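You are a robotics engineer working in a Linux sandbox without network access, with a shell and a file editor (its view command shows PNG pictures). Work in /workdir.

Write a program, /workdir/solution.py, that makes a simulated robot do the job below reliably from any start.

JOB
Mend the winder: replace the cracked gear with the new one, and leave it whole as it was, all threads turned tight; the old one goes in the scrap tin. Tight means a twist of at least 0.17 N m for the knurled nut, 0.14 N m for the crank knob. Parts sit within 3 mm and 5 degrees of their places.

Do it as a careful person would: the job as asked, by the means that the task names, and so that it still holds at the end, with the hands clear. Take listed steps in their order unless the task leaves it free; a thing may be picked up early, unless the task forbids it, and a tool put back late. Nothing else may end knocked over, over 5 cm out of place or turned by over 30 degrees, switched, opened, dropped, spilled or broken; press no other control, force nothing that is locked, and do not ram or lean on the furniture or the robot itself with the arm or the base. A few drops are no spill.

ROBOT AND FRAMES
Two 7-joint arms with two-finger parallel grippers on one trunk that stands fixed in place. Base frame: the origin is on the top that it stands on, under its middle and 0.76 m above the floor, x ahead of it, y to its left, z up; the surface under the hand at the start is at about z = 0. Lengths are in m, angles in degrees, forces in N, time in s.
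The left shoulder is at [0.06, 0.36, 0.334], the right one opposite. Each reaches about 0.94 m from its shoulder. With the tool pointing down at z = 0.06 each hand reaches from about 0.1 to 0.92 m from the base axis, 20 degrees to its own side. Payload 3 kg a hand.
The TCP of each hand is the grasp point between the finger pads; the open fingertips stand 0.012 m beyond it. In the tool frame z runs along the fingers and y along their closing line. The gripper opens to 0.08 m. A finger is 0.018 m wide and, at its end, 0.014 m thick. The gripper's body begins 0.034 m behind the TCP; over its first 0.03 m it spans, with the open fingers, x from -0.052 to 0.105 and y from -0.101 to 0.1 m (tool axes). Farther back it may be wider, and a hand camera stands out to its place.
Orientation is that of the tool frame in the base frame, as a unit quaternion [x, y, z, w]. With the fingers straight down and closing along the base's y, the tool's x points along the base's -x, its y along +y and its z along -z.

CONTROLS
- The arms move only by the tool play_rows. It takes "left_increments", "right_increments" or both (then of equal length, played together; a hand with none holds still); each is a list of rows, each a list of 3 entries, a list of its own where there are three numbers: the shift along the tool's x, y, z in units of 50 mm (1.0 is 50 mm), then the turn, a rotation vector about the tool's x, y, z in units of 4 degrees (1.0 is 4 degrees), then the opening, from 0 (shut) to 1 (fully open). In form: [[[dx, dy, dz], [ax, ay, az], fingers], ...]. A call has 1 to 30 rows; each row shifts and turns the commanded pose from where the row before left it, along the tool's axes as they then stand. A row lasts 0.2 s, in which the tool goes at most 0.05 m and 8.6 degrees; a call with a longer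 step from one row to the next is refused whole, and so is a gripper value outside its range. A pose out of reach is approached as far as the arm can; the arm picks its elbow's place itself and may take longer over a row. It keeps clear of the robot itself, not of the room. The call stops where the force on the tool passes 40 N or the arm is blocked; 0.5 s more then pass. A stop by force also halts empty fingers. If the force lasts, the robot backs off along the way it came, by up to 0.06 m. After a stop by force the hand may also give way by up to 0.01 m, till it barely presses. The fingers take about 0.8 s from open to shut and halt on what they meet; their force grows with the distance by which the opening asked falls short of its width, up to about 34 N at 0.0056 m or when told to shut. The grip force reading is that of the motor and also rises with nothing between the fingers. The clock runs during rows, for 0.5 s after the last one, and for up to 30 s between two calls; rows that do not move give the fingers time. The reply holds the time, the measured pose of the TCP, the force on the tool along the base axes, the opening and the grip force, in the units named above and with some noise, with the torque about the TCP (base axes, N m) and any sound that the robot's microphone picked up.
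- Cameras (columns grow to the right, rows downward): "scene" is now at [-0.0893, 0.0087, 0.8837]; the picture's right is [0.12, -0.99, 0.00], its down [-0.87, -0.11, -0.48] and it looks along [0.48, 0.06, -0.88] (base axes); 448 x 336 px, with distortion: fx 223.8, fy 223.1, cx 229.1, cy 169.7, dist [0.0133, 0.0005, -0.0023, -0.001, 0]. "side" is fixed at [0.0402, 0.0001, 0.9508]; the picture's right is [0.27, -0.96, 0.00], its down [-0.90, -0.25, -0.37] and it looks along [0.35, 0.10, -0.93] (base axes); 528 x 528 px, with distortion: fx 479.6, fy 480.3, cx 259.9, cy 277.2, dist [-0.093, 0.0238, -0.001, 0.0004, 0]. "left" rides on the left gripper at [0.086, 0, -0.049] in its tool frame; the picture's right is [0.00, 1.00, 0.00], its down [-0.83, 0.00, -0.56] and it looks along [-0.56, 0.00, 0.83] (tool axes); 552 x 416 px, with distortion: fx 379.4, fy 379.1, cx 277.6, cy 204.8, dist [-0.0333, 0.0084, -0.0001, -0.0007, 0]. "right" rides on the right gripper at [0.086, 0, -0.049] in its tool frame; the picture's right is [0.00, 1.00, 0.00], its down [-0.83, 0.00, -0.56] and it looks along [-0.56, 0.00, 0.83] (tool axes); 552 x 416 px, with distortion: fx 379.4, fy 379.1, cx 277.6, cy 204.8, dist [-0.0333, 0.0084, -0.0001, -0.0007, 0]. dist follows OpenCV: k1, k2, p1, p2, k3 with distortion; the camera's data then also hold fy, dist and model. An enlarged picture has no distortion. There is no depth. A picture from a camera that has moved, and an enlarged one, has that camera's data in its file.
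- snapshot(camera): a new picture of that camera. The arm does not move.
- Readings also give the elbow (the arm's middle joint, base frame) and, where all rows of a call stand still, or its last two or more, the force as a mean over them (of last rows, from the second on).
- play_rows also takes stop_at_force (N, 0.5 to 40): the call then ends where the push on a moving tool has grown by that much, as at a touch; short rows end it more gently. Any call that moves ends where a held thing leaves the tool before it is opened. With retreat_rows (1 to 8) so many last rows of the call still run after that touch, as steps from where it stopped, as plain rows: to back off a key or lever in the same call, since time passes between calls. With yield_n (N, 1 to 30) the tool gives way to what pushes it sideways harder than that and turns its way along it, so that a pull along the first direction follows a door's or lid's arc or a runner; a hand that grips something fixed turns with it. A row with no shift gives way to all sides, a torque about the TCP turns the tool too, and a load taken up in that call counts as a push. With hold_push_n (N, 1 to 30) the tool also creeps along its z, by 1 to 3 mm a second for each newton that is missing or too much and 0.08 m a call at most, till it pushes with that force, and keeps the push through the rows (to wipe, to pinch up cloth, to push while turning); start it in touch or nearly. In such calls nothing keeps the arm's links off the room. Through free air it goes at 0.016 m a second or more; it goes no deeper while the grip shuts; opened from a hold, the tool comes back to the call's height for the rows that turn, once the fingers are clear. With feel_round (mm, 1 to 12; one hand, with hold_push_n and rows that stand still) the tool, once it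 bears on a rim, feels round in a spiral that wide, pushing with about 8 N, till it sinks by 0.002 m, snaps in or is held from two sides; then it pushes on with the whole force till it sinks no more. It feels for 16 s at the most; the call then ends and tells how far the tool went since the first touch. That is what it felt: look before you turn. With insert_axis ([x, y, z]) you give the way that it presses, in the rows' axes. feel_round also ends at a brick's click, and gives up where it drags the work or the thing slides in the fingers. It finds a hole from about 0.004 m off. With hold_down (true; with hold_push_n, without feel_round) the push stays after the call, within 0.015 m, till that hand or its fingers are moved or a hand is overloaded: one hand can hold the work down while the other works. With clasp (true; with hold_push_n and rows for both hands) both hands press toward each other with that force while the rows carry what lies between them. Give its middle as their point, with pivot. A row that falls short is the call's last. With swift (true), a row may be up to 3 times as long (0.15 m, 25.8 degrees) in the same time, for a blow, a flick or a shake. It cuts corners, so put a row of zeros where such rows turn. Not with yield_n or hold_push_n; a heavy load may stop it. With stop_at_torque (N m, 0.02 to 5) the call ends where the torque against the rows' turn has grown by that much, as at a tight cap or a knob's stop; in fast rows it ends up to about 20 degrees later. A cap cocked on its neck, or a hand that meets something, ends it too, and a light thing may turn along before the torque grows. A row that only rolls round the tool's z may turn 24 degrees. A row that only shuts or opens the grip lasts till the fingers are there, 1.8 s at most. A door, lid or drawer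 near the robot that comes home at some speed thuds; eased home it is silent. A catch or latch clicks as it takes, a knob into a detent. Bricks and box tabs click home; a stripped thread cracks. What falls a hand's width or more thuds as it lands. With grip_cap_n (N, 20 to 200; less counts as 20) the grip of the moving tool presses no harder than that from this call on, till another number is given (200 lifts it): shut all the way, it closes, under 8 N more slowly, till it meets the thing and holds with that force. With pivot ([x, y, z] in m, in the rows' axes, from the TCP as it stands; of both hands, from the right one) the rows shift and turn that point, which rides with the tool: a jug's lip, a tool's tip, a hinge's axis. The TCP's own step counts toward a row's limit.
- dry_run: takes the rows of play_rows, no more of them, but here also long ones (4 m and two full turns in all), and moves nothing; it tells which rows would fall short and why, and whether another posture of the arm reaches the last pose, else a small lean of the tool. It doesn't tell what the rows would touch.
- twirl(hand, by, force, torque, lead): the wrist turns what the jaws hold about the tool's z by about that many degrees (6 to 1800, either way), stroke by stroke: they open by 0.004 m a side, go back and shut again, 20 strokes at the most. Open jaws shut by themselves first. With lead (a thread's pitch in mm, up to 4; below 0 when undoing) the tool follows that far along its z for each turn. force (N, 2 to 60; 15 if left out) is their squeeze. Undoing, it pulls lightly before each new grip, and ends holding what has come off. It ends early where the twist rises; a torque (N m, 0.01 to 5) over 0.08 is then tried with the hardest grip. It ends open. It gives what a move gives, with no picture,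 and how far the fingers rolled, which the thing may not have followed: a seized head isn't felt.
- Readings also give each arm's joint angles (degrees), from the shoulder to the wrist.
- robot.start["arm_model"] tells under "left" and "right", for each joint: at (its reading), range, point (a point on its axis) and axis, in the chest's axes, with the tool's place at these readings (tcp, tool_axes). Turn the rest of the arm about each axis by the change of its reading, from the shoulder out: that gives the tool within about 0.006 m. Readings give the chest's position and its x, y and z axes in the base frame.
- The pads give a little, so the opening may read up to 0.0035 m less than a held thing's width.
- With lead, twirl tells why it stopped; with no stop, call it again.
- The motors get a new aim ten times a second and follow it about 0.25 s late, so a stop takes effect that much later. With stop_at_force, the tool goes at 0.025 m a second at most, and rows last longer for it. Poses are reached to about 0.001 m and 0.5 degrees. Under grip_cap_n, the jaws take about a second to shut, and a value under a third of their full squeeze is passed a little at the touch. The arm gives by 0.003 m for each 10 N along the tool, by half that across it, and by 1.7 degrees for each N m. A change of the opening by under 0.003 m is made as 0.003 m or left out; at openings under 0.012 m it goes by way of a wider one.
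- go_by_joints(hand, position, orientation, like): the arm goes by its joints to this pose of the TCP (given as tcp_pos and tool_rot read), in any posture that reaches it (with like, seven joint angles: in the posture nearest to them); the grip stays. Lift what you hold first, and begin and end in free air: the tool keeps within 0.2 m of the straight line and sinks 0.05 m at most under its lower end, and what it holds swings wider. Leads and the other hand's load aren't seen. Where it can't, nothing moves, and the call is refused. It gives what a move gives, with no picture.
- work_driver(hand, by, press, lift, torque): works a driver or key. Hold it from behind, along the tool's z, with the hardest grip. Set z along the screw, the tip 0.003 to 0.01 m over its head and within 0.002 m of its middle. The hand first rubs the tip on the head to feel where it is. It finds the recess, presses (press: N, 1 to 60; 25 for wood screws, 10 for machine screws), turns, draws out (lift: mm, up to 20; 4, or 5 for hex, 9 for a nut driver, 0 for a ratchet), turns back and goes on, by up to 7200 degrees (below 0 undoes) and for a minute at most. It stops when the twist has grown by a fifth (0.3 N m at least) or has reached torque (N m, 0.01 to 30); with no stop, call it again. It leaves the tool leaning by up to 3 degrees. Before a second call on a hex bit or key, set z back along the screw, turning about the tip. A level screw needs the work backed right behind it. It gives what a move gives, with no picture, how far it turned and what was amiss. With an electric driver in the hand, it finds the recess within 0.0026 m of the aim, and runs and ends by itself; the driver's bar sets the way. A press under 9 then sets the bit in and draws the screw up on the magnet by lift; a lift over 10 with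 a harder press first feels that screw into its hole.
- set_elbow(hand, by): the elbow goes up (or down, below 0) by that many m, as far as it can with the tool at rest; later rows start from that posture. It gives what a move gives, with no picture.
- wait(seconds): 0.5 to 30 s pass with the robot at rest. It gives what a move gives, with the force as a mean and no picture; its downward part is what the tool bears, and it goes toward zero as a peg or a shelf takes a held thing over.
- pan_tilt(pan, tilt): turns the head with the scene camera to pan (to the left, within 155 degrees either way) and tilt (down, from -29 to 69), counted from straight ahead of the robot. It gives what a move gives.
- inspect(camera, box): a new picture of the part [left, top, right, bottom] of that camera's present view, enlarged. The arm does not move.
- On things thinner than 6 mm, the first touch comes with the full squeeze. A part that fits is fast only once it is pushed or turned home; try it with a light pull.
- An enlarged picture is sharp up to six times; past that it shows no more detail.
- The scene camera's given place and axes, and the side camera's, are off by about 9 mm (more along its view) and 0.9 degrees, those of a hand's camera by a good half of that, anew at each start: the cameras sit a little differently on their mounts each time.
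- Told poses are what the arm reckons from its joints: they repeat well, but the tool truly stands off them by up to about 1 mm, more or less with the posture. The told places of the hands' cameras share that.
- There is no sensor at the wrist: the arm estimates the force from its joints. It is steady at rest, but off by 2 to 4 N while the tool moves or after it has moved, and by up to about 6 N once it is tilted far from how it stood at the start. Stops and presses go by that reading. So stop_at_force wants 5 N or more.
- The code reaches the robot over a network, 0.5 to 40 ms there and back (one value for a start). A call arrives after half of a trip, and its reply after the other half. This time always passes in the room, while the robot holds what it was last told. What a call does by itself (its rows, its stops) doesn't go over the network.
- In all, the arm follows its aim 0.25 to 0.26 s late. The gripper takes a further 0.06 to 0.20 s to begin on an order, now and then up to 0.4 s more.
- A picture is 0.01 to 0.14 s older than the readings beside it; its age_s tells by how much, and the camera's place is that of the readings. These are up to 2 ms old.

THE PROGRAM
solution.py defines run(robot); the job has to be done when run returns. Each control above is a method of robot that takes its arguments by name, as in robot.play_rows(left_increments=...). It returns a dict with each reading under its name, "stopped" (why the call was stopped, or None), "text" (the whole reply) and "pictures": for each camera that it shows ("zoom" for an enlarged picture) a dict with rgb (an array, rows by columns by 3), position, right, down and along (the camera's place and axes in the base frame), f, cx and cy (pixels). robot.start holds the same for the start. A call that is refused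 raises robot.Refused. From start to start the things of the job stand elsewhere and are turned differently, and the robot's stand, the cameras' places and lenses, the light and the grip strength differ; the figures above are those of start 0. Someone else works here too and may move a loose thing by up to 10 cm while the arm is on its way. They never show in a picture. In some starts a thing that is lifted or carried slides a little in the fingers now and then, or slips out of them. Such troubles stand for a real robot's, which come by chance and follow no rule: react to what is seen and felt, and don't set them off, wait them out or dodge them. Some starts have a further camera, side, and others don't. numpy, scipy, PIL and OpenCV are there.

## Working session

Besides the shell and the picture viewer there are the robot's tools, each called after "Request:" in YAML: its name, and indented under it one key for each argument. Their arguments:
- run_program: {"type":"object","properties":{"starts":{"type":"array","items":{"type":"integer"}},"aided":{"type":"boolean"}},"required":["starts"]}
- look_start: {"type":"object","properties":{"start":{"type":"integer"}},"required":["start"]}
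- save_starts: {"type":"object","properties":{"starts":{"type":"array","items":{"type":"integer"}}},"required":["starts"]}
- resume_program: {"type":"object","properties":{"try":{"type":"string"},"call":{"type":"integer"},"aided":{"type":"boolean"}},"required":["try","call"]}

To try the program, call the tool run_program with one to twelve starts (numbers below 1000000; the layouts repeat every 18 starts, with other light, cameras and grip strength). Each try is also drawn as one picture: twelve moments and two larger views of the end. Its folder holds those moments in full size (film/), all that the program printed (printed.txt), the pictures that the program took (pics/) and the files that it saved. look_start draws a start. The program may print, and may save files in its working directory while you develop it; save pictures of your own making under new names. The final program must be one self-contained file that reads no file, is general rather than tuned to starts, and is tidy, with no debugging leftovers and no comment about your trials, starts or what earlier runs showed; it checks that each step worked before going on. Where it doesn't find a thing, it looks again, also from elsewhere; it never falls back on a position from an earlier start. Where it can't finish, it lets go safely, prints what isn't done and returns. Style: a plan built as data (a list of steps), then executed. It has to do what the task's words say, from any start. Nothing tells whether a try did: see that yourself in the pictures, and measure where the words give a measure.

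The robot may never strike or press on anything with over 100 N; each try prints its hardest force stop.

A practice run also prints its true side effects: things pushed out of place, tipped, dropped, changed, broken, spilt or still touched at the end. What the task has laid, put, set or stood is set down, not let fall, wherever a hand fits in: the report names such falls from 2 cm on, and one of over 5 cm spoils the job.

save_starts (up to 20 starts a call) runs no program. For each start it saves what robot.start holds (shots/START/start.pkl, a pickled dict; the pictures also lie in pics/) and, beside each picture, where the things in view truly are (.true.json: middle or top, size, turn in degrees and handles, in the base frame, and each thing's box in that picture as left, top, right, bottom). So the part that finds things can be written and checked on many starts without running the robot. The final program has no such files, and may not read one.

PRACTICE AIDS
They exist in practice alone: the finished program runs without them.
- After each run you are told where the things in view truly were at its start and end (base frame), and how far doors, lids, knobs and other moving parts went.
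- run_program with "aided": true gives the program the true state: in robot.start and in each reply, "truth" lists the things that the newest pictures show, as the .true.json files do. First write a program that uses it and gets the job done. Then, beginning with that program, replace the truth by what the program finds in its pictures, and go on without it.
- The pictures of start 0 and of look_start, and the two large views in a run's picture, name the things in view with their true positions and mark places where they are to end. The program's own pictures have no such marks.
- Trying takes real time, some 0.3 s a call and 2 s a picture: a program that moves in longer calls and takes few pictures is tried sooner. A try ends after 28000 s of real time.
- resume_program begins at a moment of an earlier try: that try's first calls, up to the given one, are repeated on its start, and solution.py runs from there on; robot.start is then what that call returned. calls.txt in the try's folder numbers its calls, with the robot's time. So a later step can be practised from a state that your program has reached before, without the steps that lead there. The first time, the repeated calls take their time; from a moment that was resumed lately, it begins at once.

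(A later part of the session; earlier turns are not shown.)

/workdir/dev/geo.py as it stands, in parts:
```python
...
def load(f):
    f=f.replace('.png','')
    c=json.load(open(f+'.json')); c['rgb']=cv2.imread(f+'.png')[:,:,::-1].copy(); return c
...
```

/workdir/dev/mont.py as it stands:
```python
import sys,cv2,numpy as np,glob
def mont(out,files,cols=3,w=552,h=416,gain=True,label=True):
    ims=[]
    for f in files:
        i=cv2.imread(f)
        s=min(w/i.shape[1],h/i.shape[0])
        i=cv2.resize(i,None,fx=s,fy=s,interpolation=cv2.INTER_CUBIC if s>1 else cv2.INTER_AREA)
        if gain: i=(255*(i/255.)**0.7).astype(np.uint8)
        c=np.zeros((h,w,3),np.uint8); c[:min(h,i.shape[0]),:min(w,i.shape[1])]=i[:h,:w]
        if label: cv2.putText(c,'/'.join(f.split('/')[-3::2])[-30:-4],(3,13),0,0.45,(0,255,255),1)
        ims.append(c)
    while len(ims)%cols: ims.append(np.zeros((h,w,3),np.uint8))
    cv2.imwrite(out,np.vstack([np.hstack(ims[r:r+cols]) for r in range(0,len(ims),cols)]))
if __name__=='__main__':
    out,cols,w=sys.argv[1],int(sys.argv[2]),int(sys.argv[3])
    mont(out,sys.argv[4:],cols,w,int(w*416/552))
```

View /workdir/v/a.png

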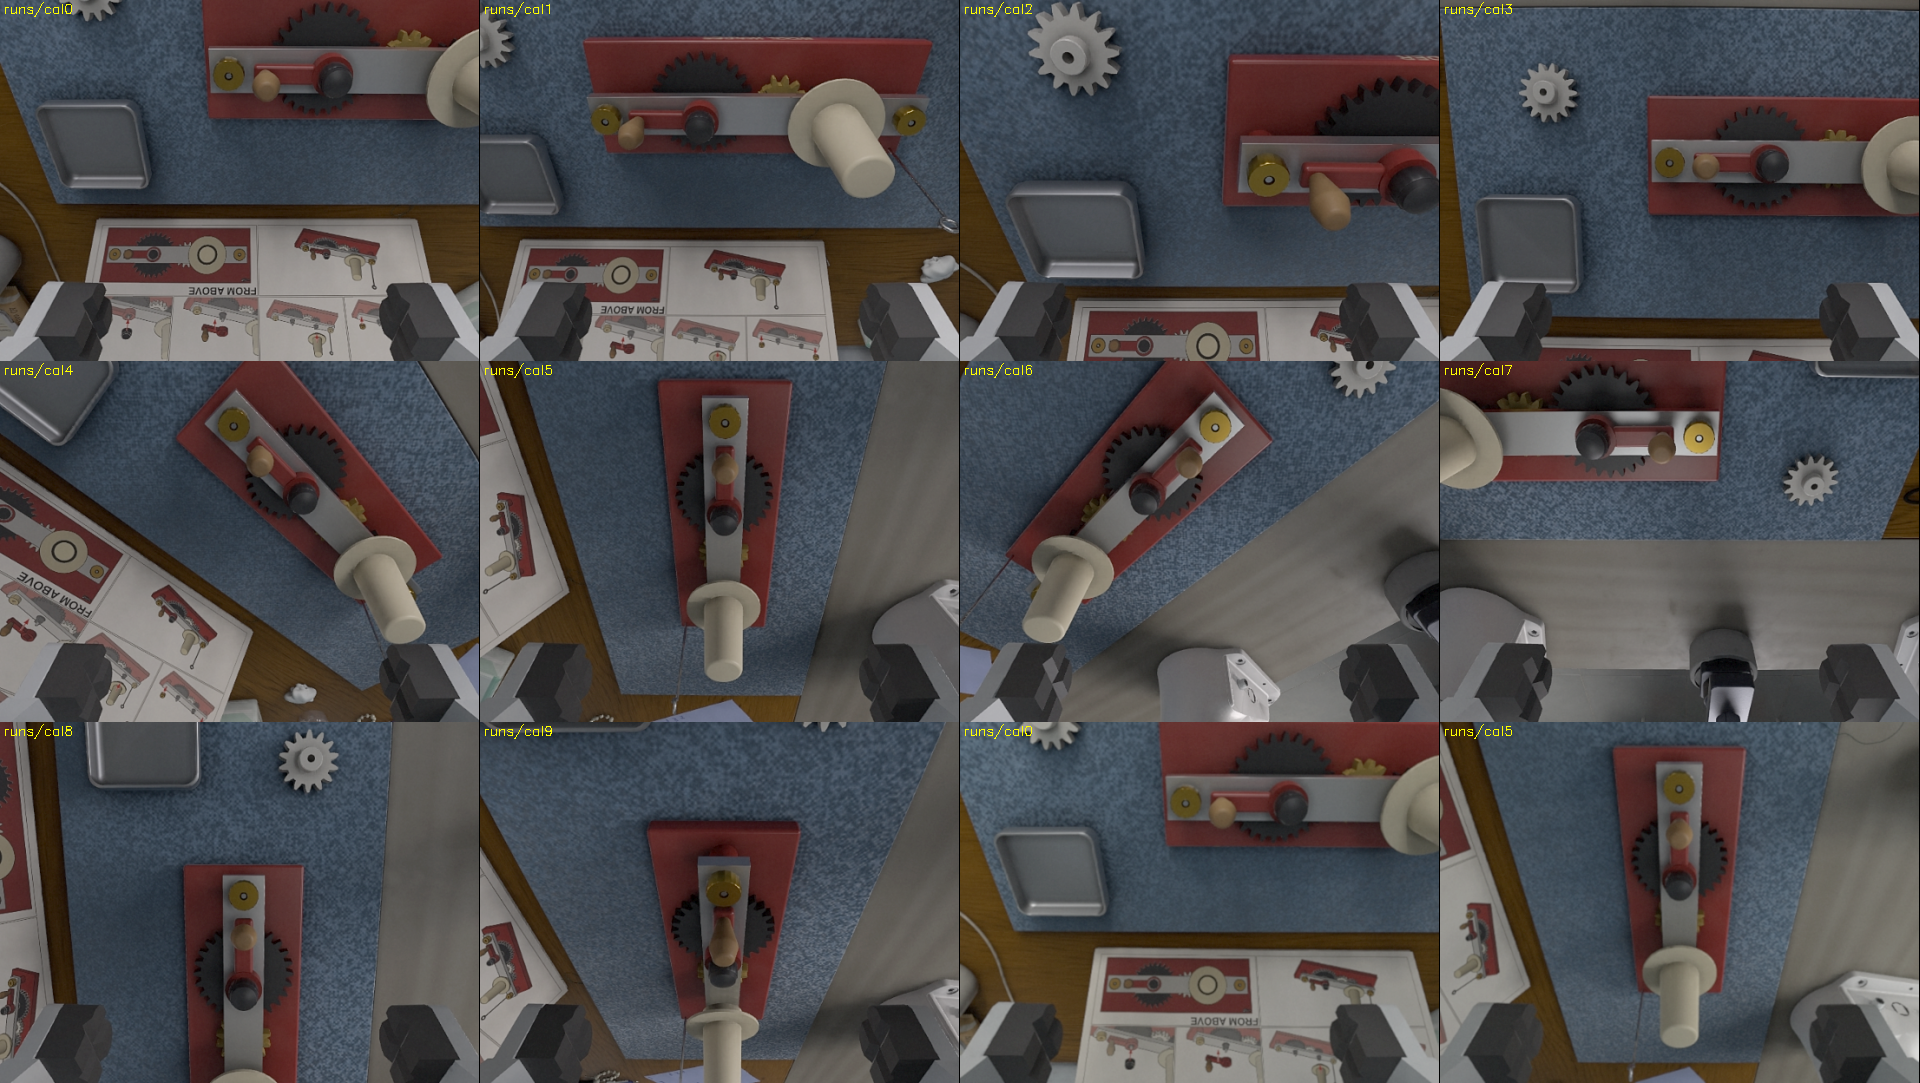

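```bash
cd /workdir; python3 dev/mont.py v/a.png 5 390 runs/007_start0/{new0,tin0,nutR0,crank0,cone0,conehand,stub0,knobhand,knobpark,crank1}.png runs/008_start0/{crankhand,crankpark,stud0,nuthand,nutpark,stud1,nuthand2}.png runs/009_start0/{plate0,stud2,platehand}.png; python3 dev/mont.py v/b.png 5 390 runs/010_start0/{platepark,gears0,old0,old1,oldhand,tin1,pin0,pin1,new1,newhand,newin,new2,platehand2,platehand3,platein,nutover,nutdown,nuttight}.png runs/012_start0/{k1,n2}.png
```

```text
(no output)
```

View /workdir/v/a.png

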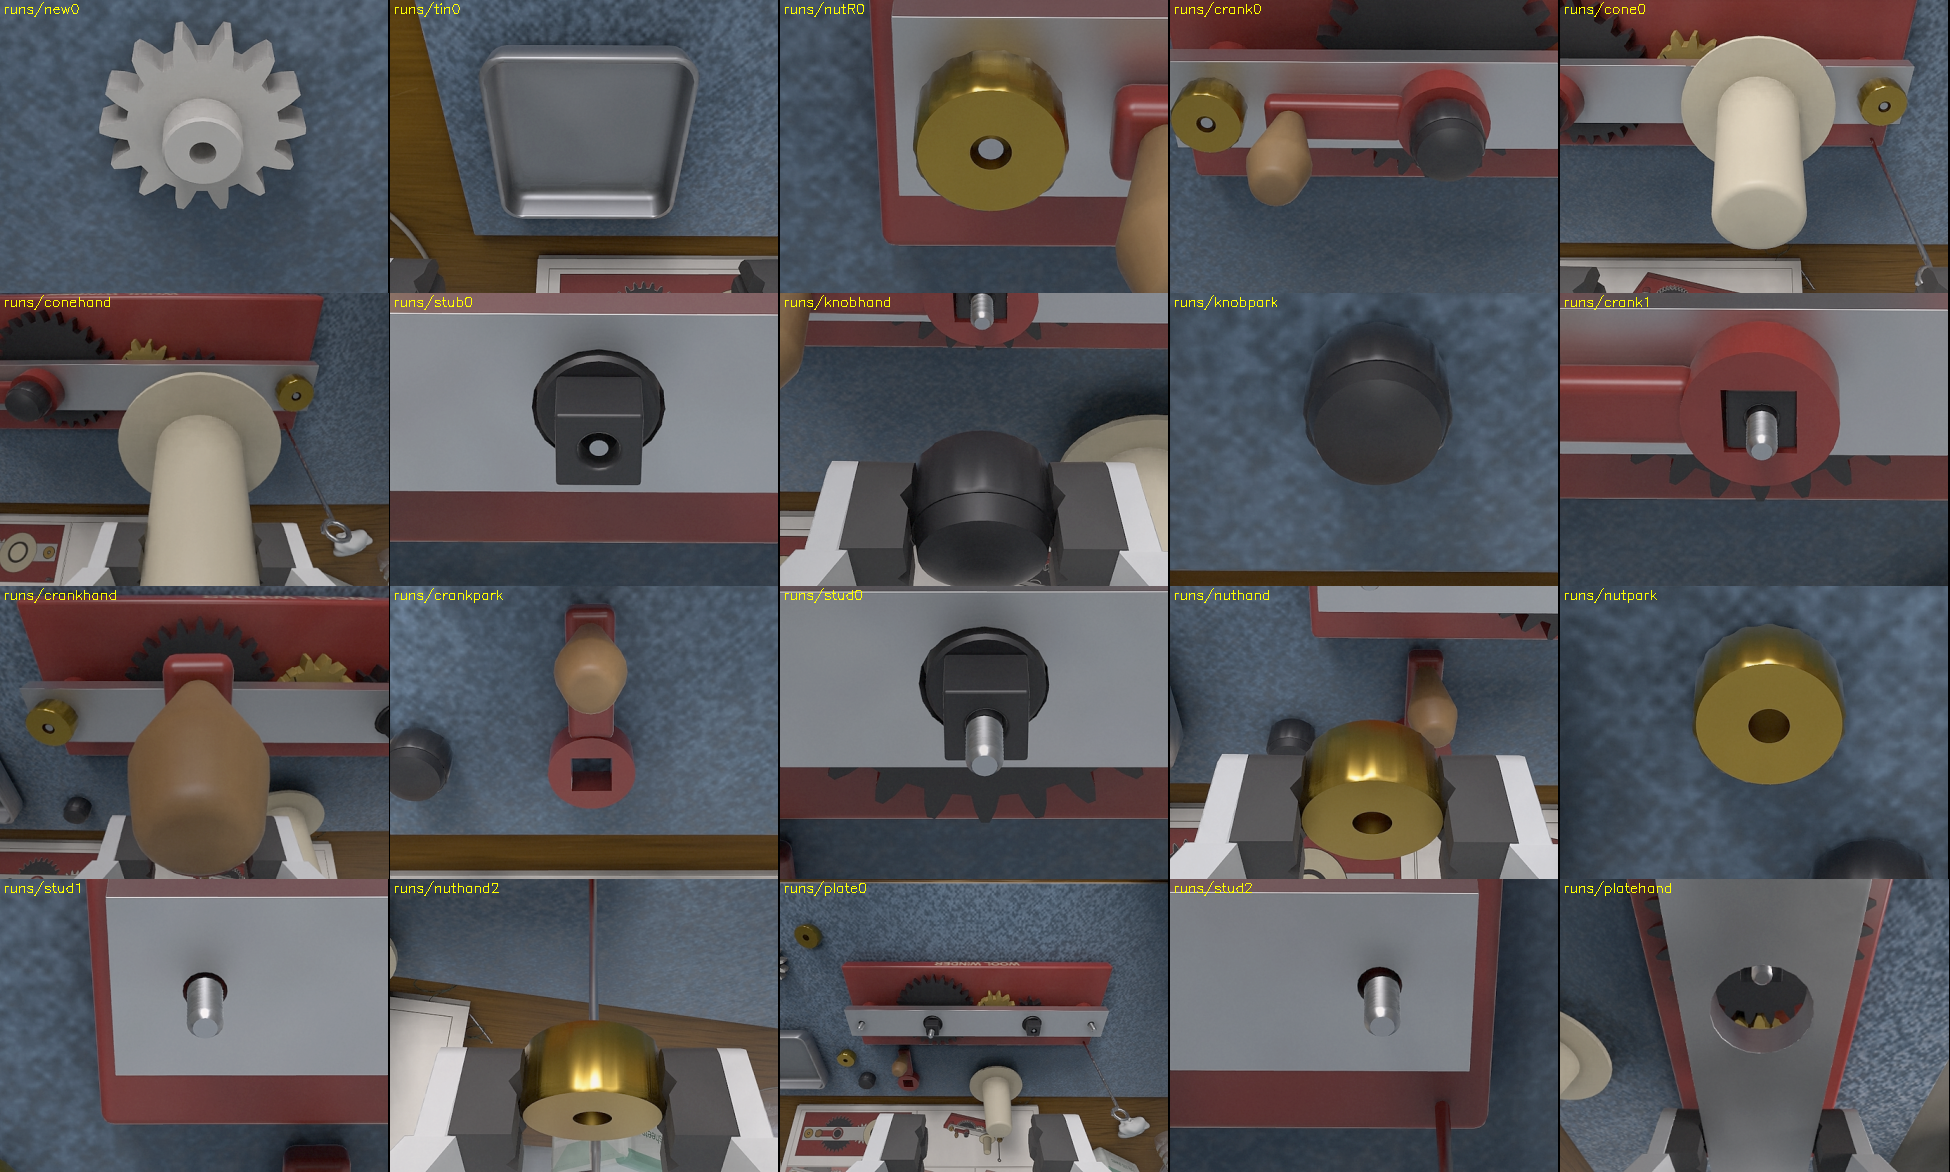

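View /workdir/v/b.png

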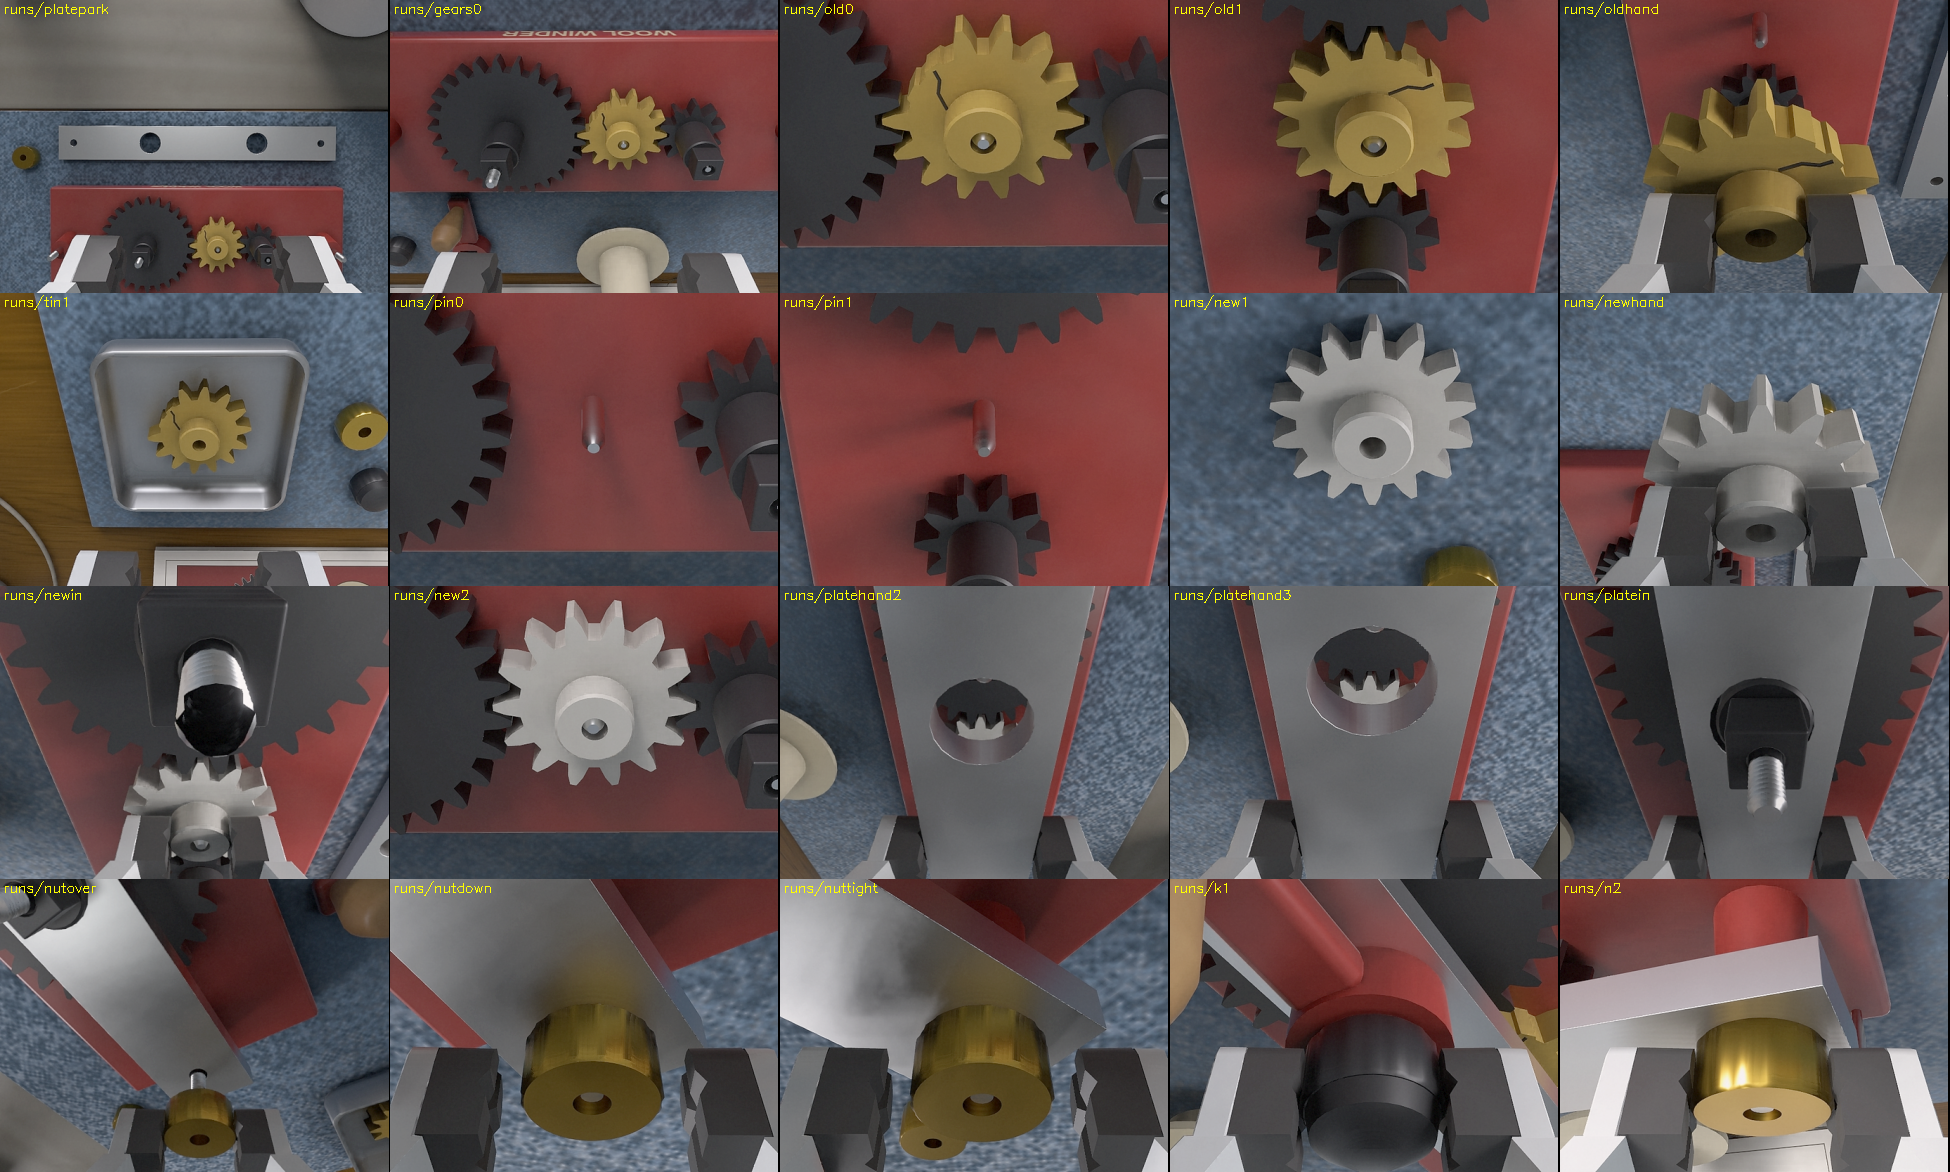

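```bash
cd /workdir; python3 - <<'E'
import pickle,glob,cv2,numpy as np
for f in ['runs/007_start0/cal0','runs/007_start0/nutR0','runs/007_start0/cone0','runs/010_start0/platepark','runs/010_start0/newin','runs/010_start0/gears0']:
    p=pickle.load(open(f+'.pkl','rb')); im=cv2.imread(f+'.png'); print(f,im.shape,{k:v for k,v in p.items() if k not in('truth',)})
for s in range(18):
    st=pickle.load(open(f'shots/{s}/start.pkl','rb')); print(s,list(st['pictures']),st['left_tcp_pos'],st['right_tcp_pos'],st['head pan, tilt'],st['chest position'])
E
python3 dev/mont.py v/a.png 6 320 shots/{0..17}/pics/000_scene.png
```

```text
runs/007_start0/cal0 (416, 552, 3) {'position': array([0.269 , 0.0595, 0.3293]), 'right': array([ 0.001 ,  1.    , -0.0014]), 'down': array([ 0.8269, -0.    ,  0.5624]), 'along': array([ 0.5624, -0.0018, -0.8269]), 'f': 379.4, 'cx': 277.6, 'cy': 204.8, 'fy': 379.1, 'dist': array([-0.0333,  0.0084, -0.0001, -0.0007,  0.    ]), 'model': 'radial', 'age_s': 0.041, 'tcp': array([0.3548, 0.0601, 0.28  ]), 'rot': [0.0, 1.0, 0.0, 0.0], 'opening': 0.08}
runs/007_start0/nutR0 (417, 552, 3) {'position': array([0.2392, 0.0467, 0.2286]), 'right': array([-0.0022,  1.    , -0.    ]), 'down': array([0.8278, 0.0019, 0.5609]), 'along': array([ 0.5609,  0.0012, -0.8278]), 'f': 1716.1, 'cx': 280.8, 'cy': 198.5, 'age_s': 0.052, 'tcp': array([0.325 , 0.0478, 0.1792]), 'rot': [-0.002, 1.0, 0.001, -0.001], 'opening': 0.08}
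runs/007_start0/cone0 (417, 552, 3) {'position': array([0.2537, 0.2429, 0.2494]), 'right': array([-0.0021,  1.    ,  0.    ]), 'down': array([0.8281, 0.0016, 0.5607]), 'along': array([ 0.5607,  0.0012, -0.8281]), 'f': 532.6, 'cx': 276.5, 'cy': 208.2, 'age_s': 0.032, 'tcp': array([0.3393, 0.2439, 0.1998]), 'rot': [-0.002, 1.0, 0.001, -0.001], 'opening': 0.08}
runs/010_start0/platepark (417, 552, 3) {'position': array([0.2484, 0.1799, 0.3147]), 'right': array([ 3.0e-04,  1.0e+00, -1.6e-03]), 'down': array([ 1.0e+00, -3.0e-04,  7.1e-03]), 'along': array([ 0.0071, -0.0016, -1.    ]), 'f': 388.6, 'cx': 277.3, 'cy': 210.4, 'age_s': 0.042, 'tcp': array([0.2929, 0.1806, 0.226 ]), 'rot': [0.0, 0.957, 0.0, -0.291], 'opening': 0.0519}
runs/010_start0/newin (416, 552, 3) {'position': array([0.3545, 0.1142, 0.0986]), 'right': array([-1.    ,  0.0024, -0.0025]), 'down': array([6.000e-04, 8.270e-01, 5.622e-01]), 'along': array([ 0.0034,  0.5622, -0.827 ]), 'f': 379.4, 'cx': 277.6, 'cy': 204.8, 'fy': 379.1, 'dist': array([-0.0333,  0.0084, -0.0001, -0.0007,  0.    ]), 'model': 'radial', 'age_s': 0.051, 'tcp': array([0.355 , 0.201 , 0.0492]), 'rot': [-0.707, 0.708, -0.001, 0.002], 'opening': 0.02}
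runs/010_start0/gears0 (417, 552, 3) {'position': array([0.2395, 0.1789, 0.2093]), 'right': array([0.0054, 1.    , 0.0028]), 'down': array([ 0.827 , -0.0061,  0.5621]), 'along': array([ 5.621e-01, -7.000e-04, -8.270e-01]), 'f': 469.1, 'cx': 277.0, 'cy': 208.9, 'age_s': 0.047, 'tcp': array([0.3254, 0.1795, 0.1603]), 'rot': [0.002, 1.0, 0.002, 0.0], 'opening': 0.0519}
0 ['scene', 'right', 'left', 'side'] [0.5008, 0.4067, 0.3558] [0.6154, -0.0279, 0.3505] [7.0, 61.4] [-0.0, 0.0002, 0.334]
1 ['scene', 'right', 'left', 'side'] [0.4813, 0.3869, 0.3465] [0.6115, -0.0434, 0.3099] [16.4, 64.5] [-0.0001, -0.0001, 0.3338]
2 ['scene', 'right', 'left', 'side'] [0.489, 0.2721, 0.4109] [0.5631, -0.1317, 0.3732] [5.6, 61.6] [-0.0, -0.0001, 0.334]
3 ['scene', 'right', 'left', 'side'] [0.4904, 0.2593, 0.3622] [0.5139, -0.1611, 0.318] [-7.1, 60.7] [0.0, 0.0, 0.3339]
4 ['scene', 'right', 'left', 'side'] [0.4959, 0.482, 0.3293] [0.4849, -0.0173, 0.3593] [4.3, 64.4] [0.0, 0.0, 0.334]
5 ['scene', 'right', 'left', 'side'] [0.5481, 0.4102, 0.4045] [0.4792, -0.0761, 0.3857] [4.7, 61.9] [0.0001, 0.0001, 0.3341]
6 ['scene', 'right', 'left', 'side'] [0.5046, 0.4708, 0.3545] [0.6231, -0.0524, 0.3284] [10.7, 60.3] [-0.0, -0.0, 0.334]
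7 ['scene', 'right', 'left', 'side'] [0.5311, 0.3917, 0.3628] [0.5835, -0.1386, 0.4114] [-1.5, 66.0] [0.0001, -0.0001, 0.3339]
8 ['scene', 'right', 'left', 'side'] [0.4934, 0.2913, 0.3758] [0.5611, -0.0846, 0.331] [6.8, 64.8] [-0.0002, 0.0001, 0.334]
9 ['scene', 'right', 'left', 'side'] [0.4449, 0.3291, 0.3728] [0.6099, -0.0094, 0.3206] [7.7, 61.2] [-0.0, 0.0002, 0.334]
10 ['scene', 'right', 'left', 'side'] [0.493, 0.4556, 0.3255] [0.4832, -0.0441, 0.3752] [20.0, 63.0] [0.0001, 0.0, 0.3339]
11 ['scene', 'right', 'left', 'side'] [0.4295, 0.3097, 0.4015] [0.6437, -0.1351, 0.3498] [14.5, 65.1] [-0.0001, 0.0, 0.3339]
12 ['scene', 'right', 'left', 'side'] [0.4487, 0.2584, 0.3302] [0.5699, -0.1595, 0.3466] [-18.2, 58.2] [0.0001, -0.0, 0.3339]
13 ['scene', 'right', 'left', 'side'] [0.5033, 0.173, 0.3921] [0.6303, -0.2418, 0.3532] [-4.8, 60.5] [-0.0, -0.0001, 0.334]
14 ['scene', 'right', 'left', 'side'] [0.5404, 0.1902, 0.4089] [0.5586, -0.2718, 0.3771] [-4.9, 62.8] [-0.0001, 0.0, 0.3341]
15 ['scene', 'right', 'left', 'side'] [0.5377, 0.1968, 0.369] [0.6242, -0.3088, 0.3655] [5.9, 62.5] [-0.0001, 0.0, 0.3339]
16 ['scene', 'right', 'left', 'side'] [0.4857, 0.3683, 0.3435] [0.5192, -0.0652, 0.3397] [7.0, 57.7] [-0.0002, -0.0, 0.334]
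17 ['scene', 'right', 'left', 'side'] [0.5327, 0.1546, 0.3649] [0.5303, -0.3423, 0.3667] [2.7, 63.1] [0.0001, -0.0, 0.3341]
```

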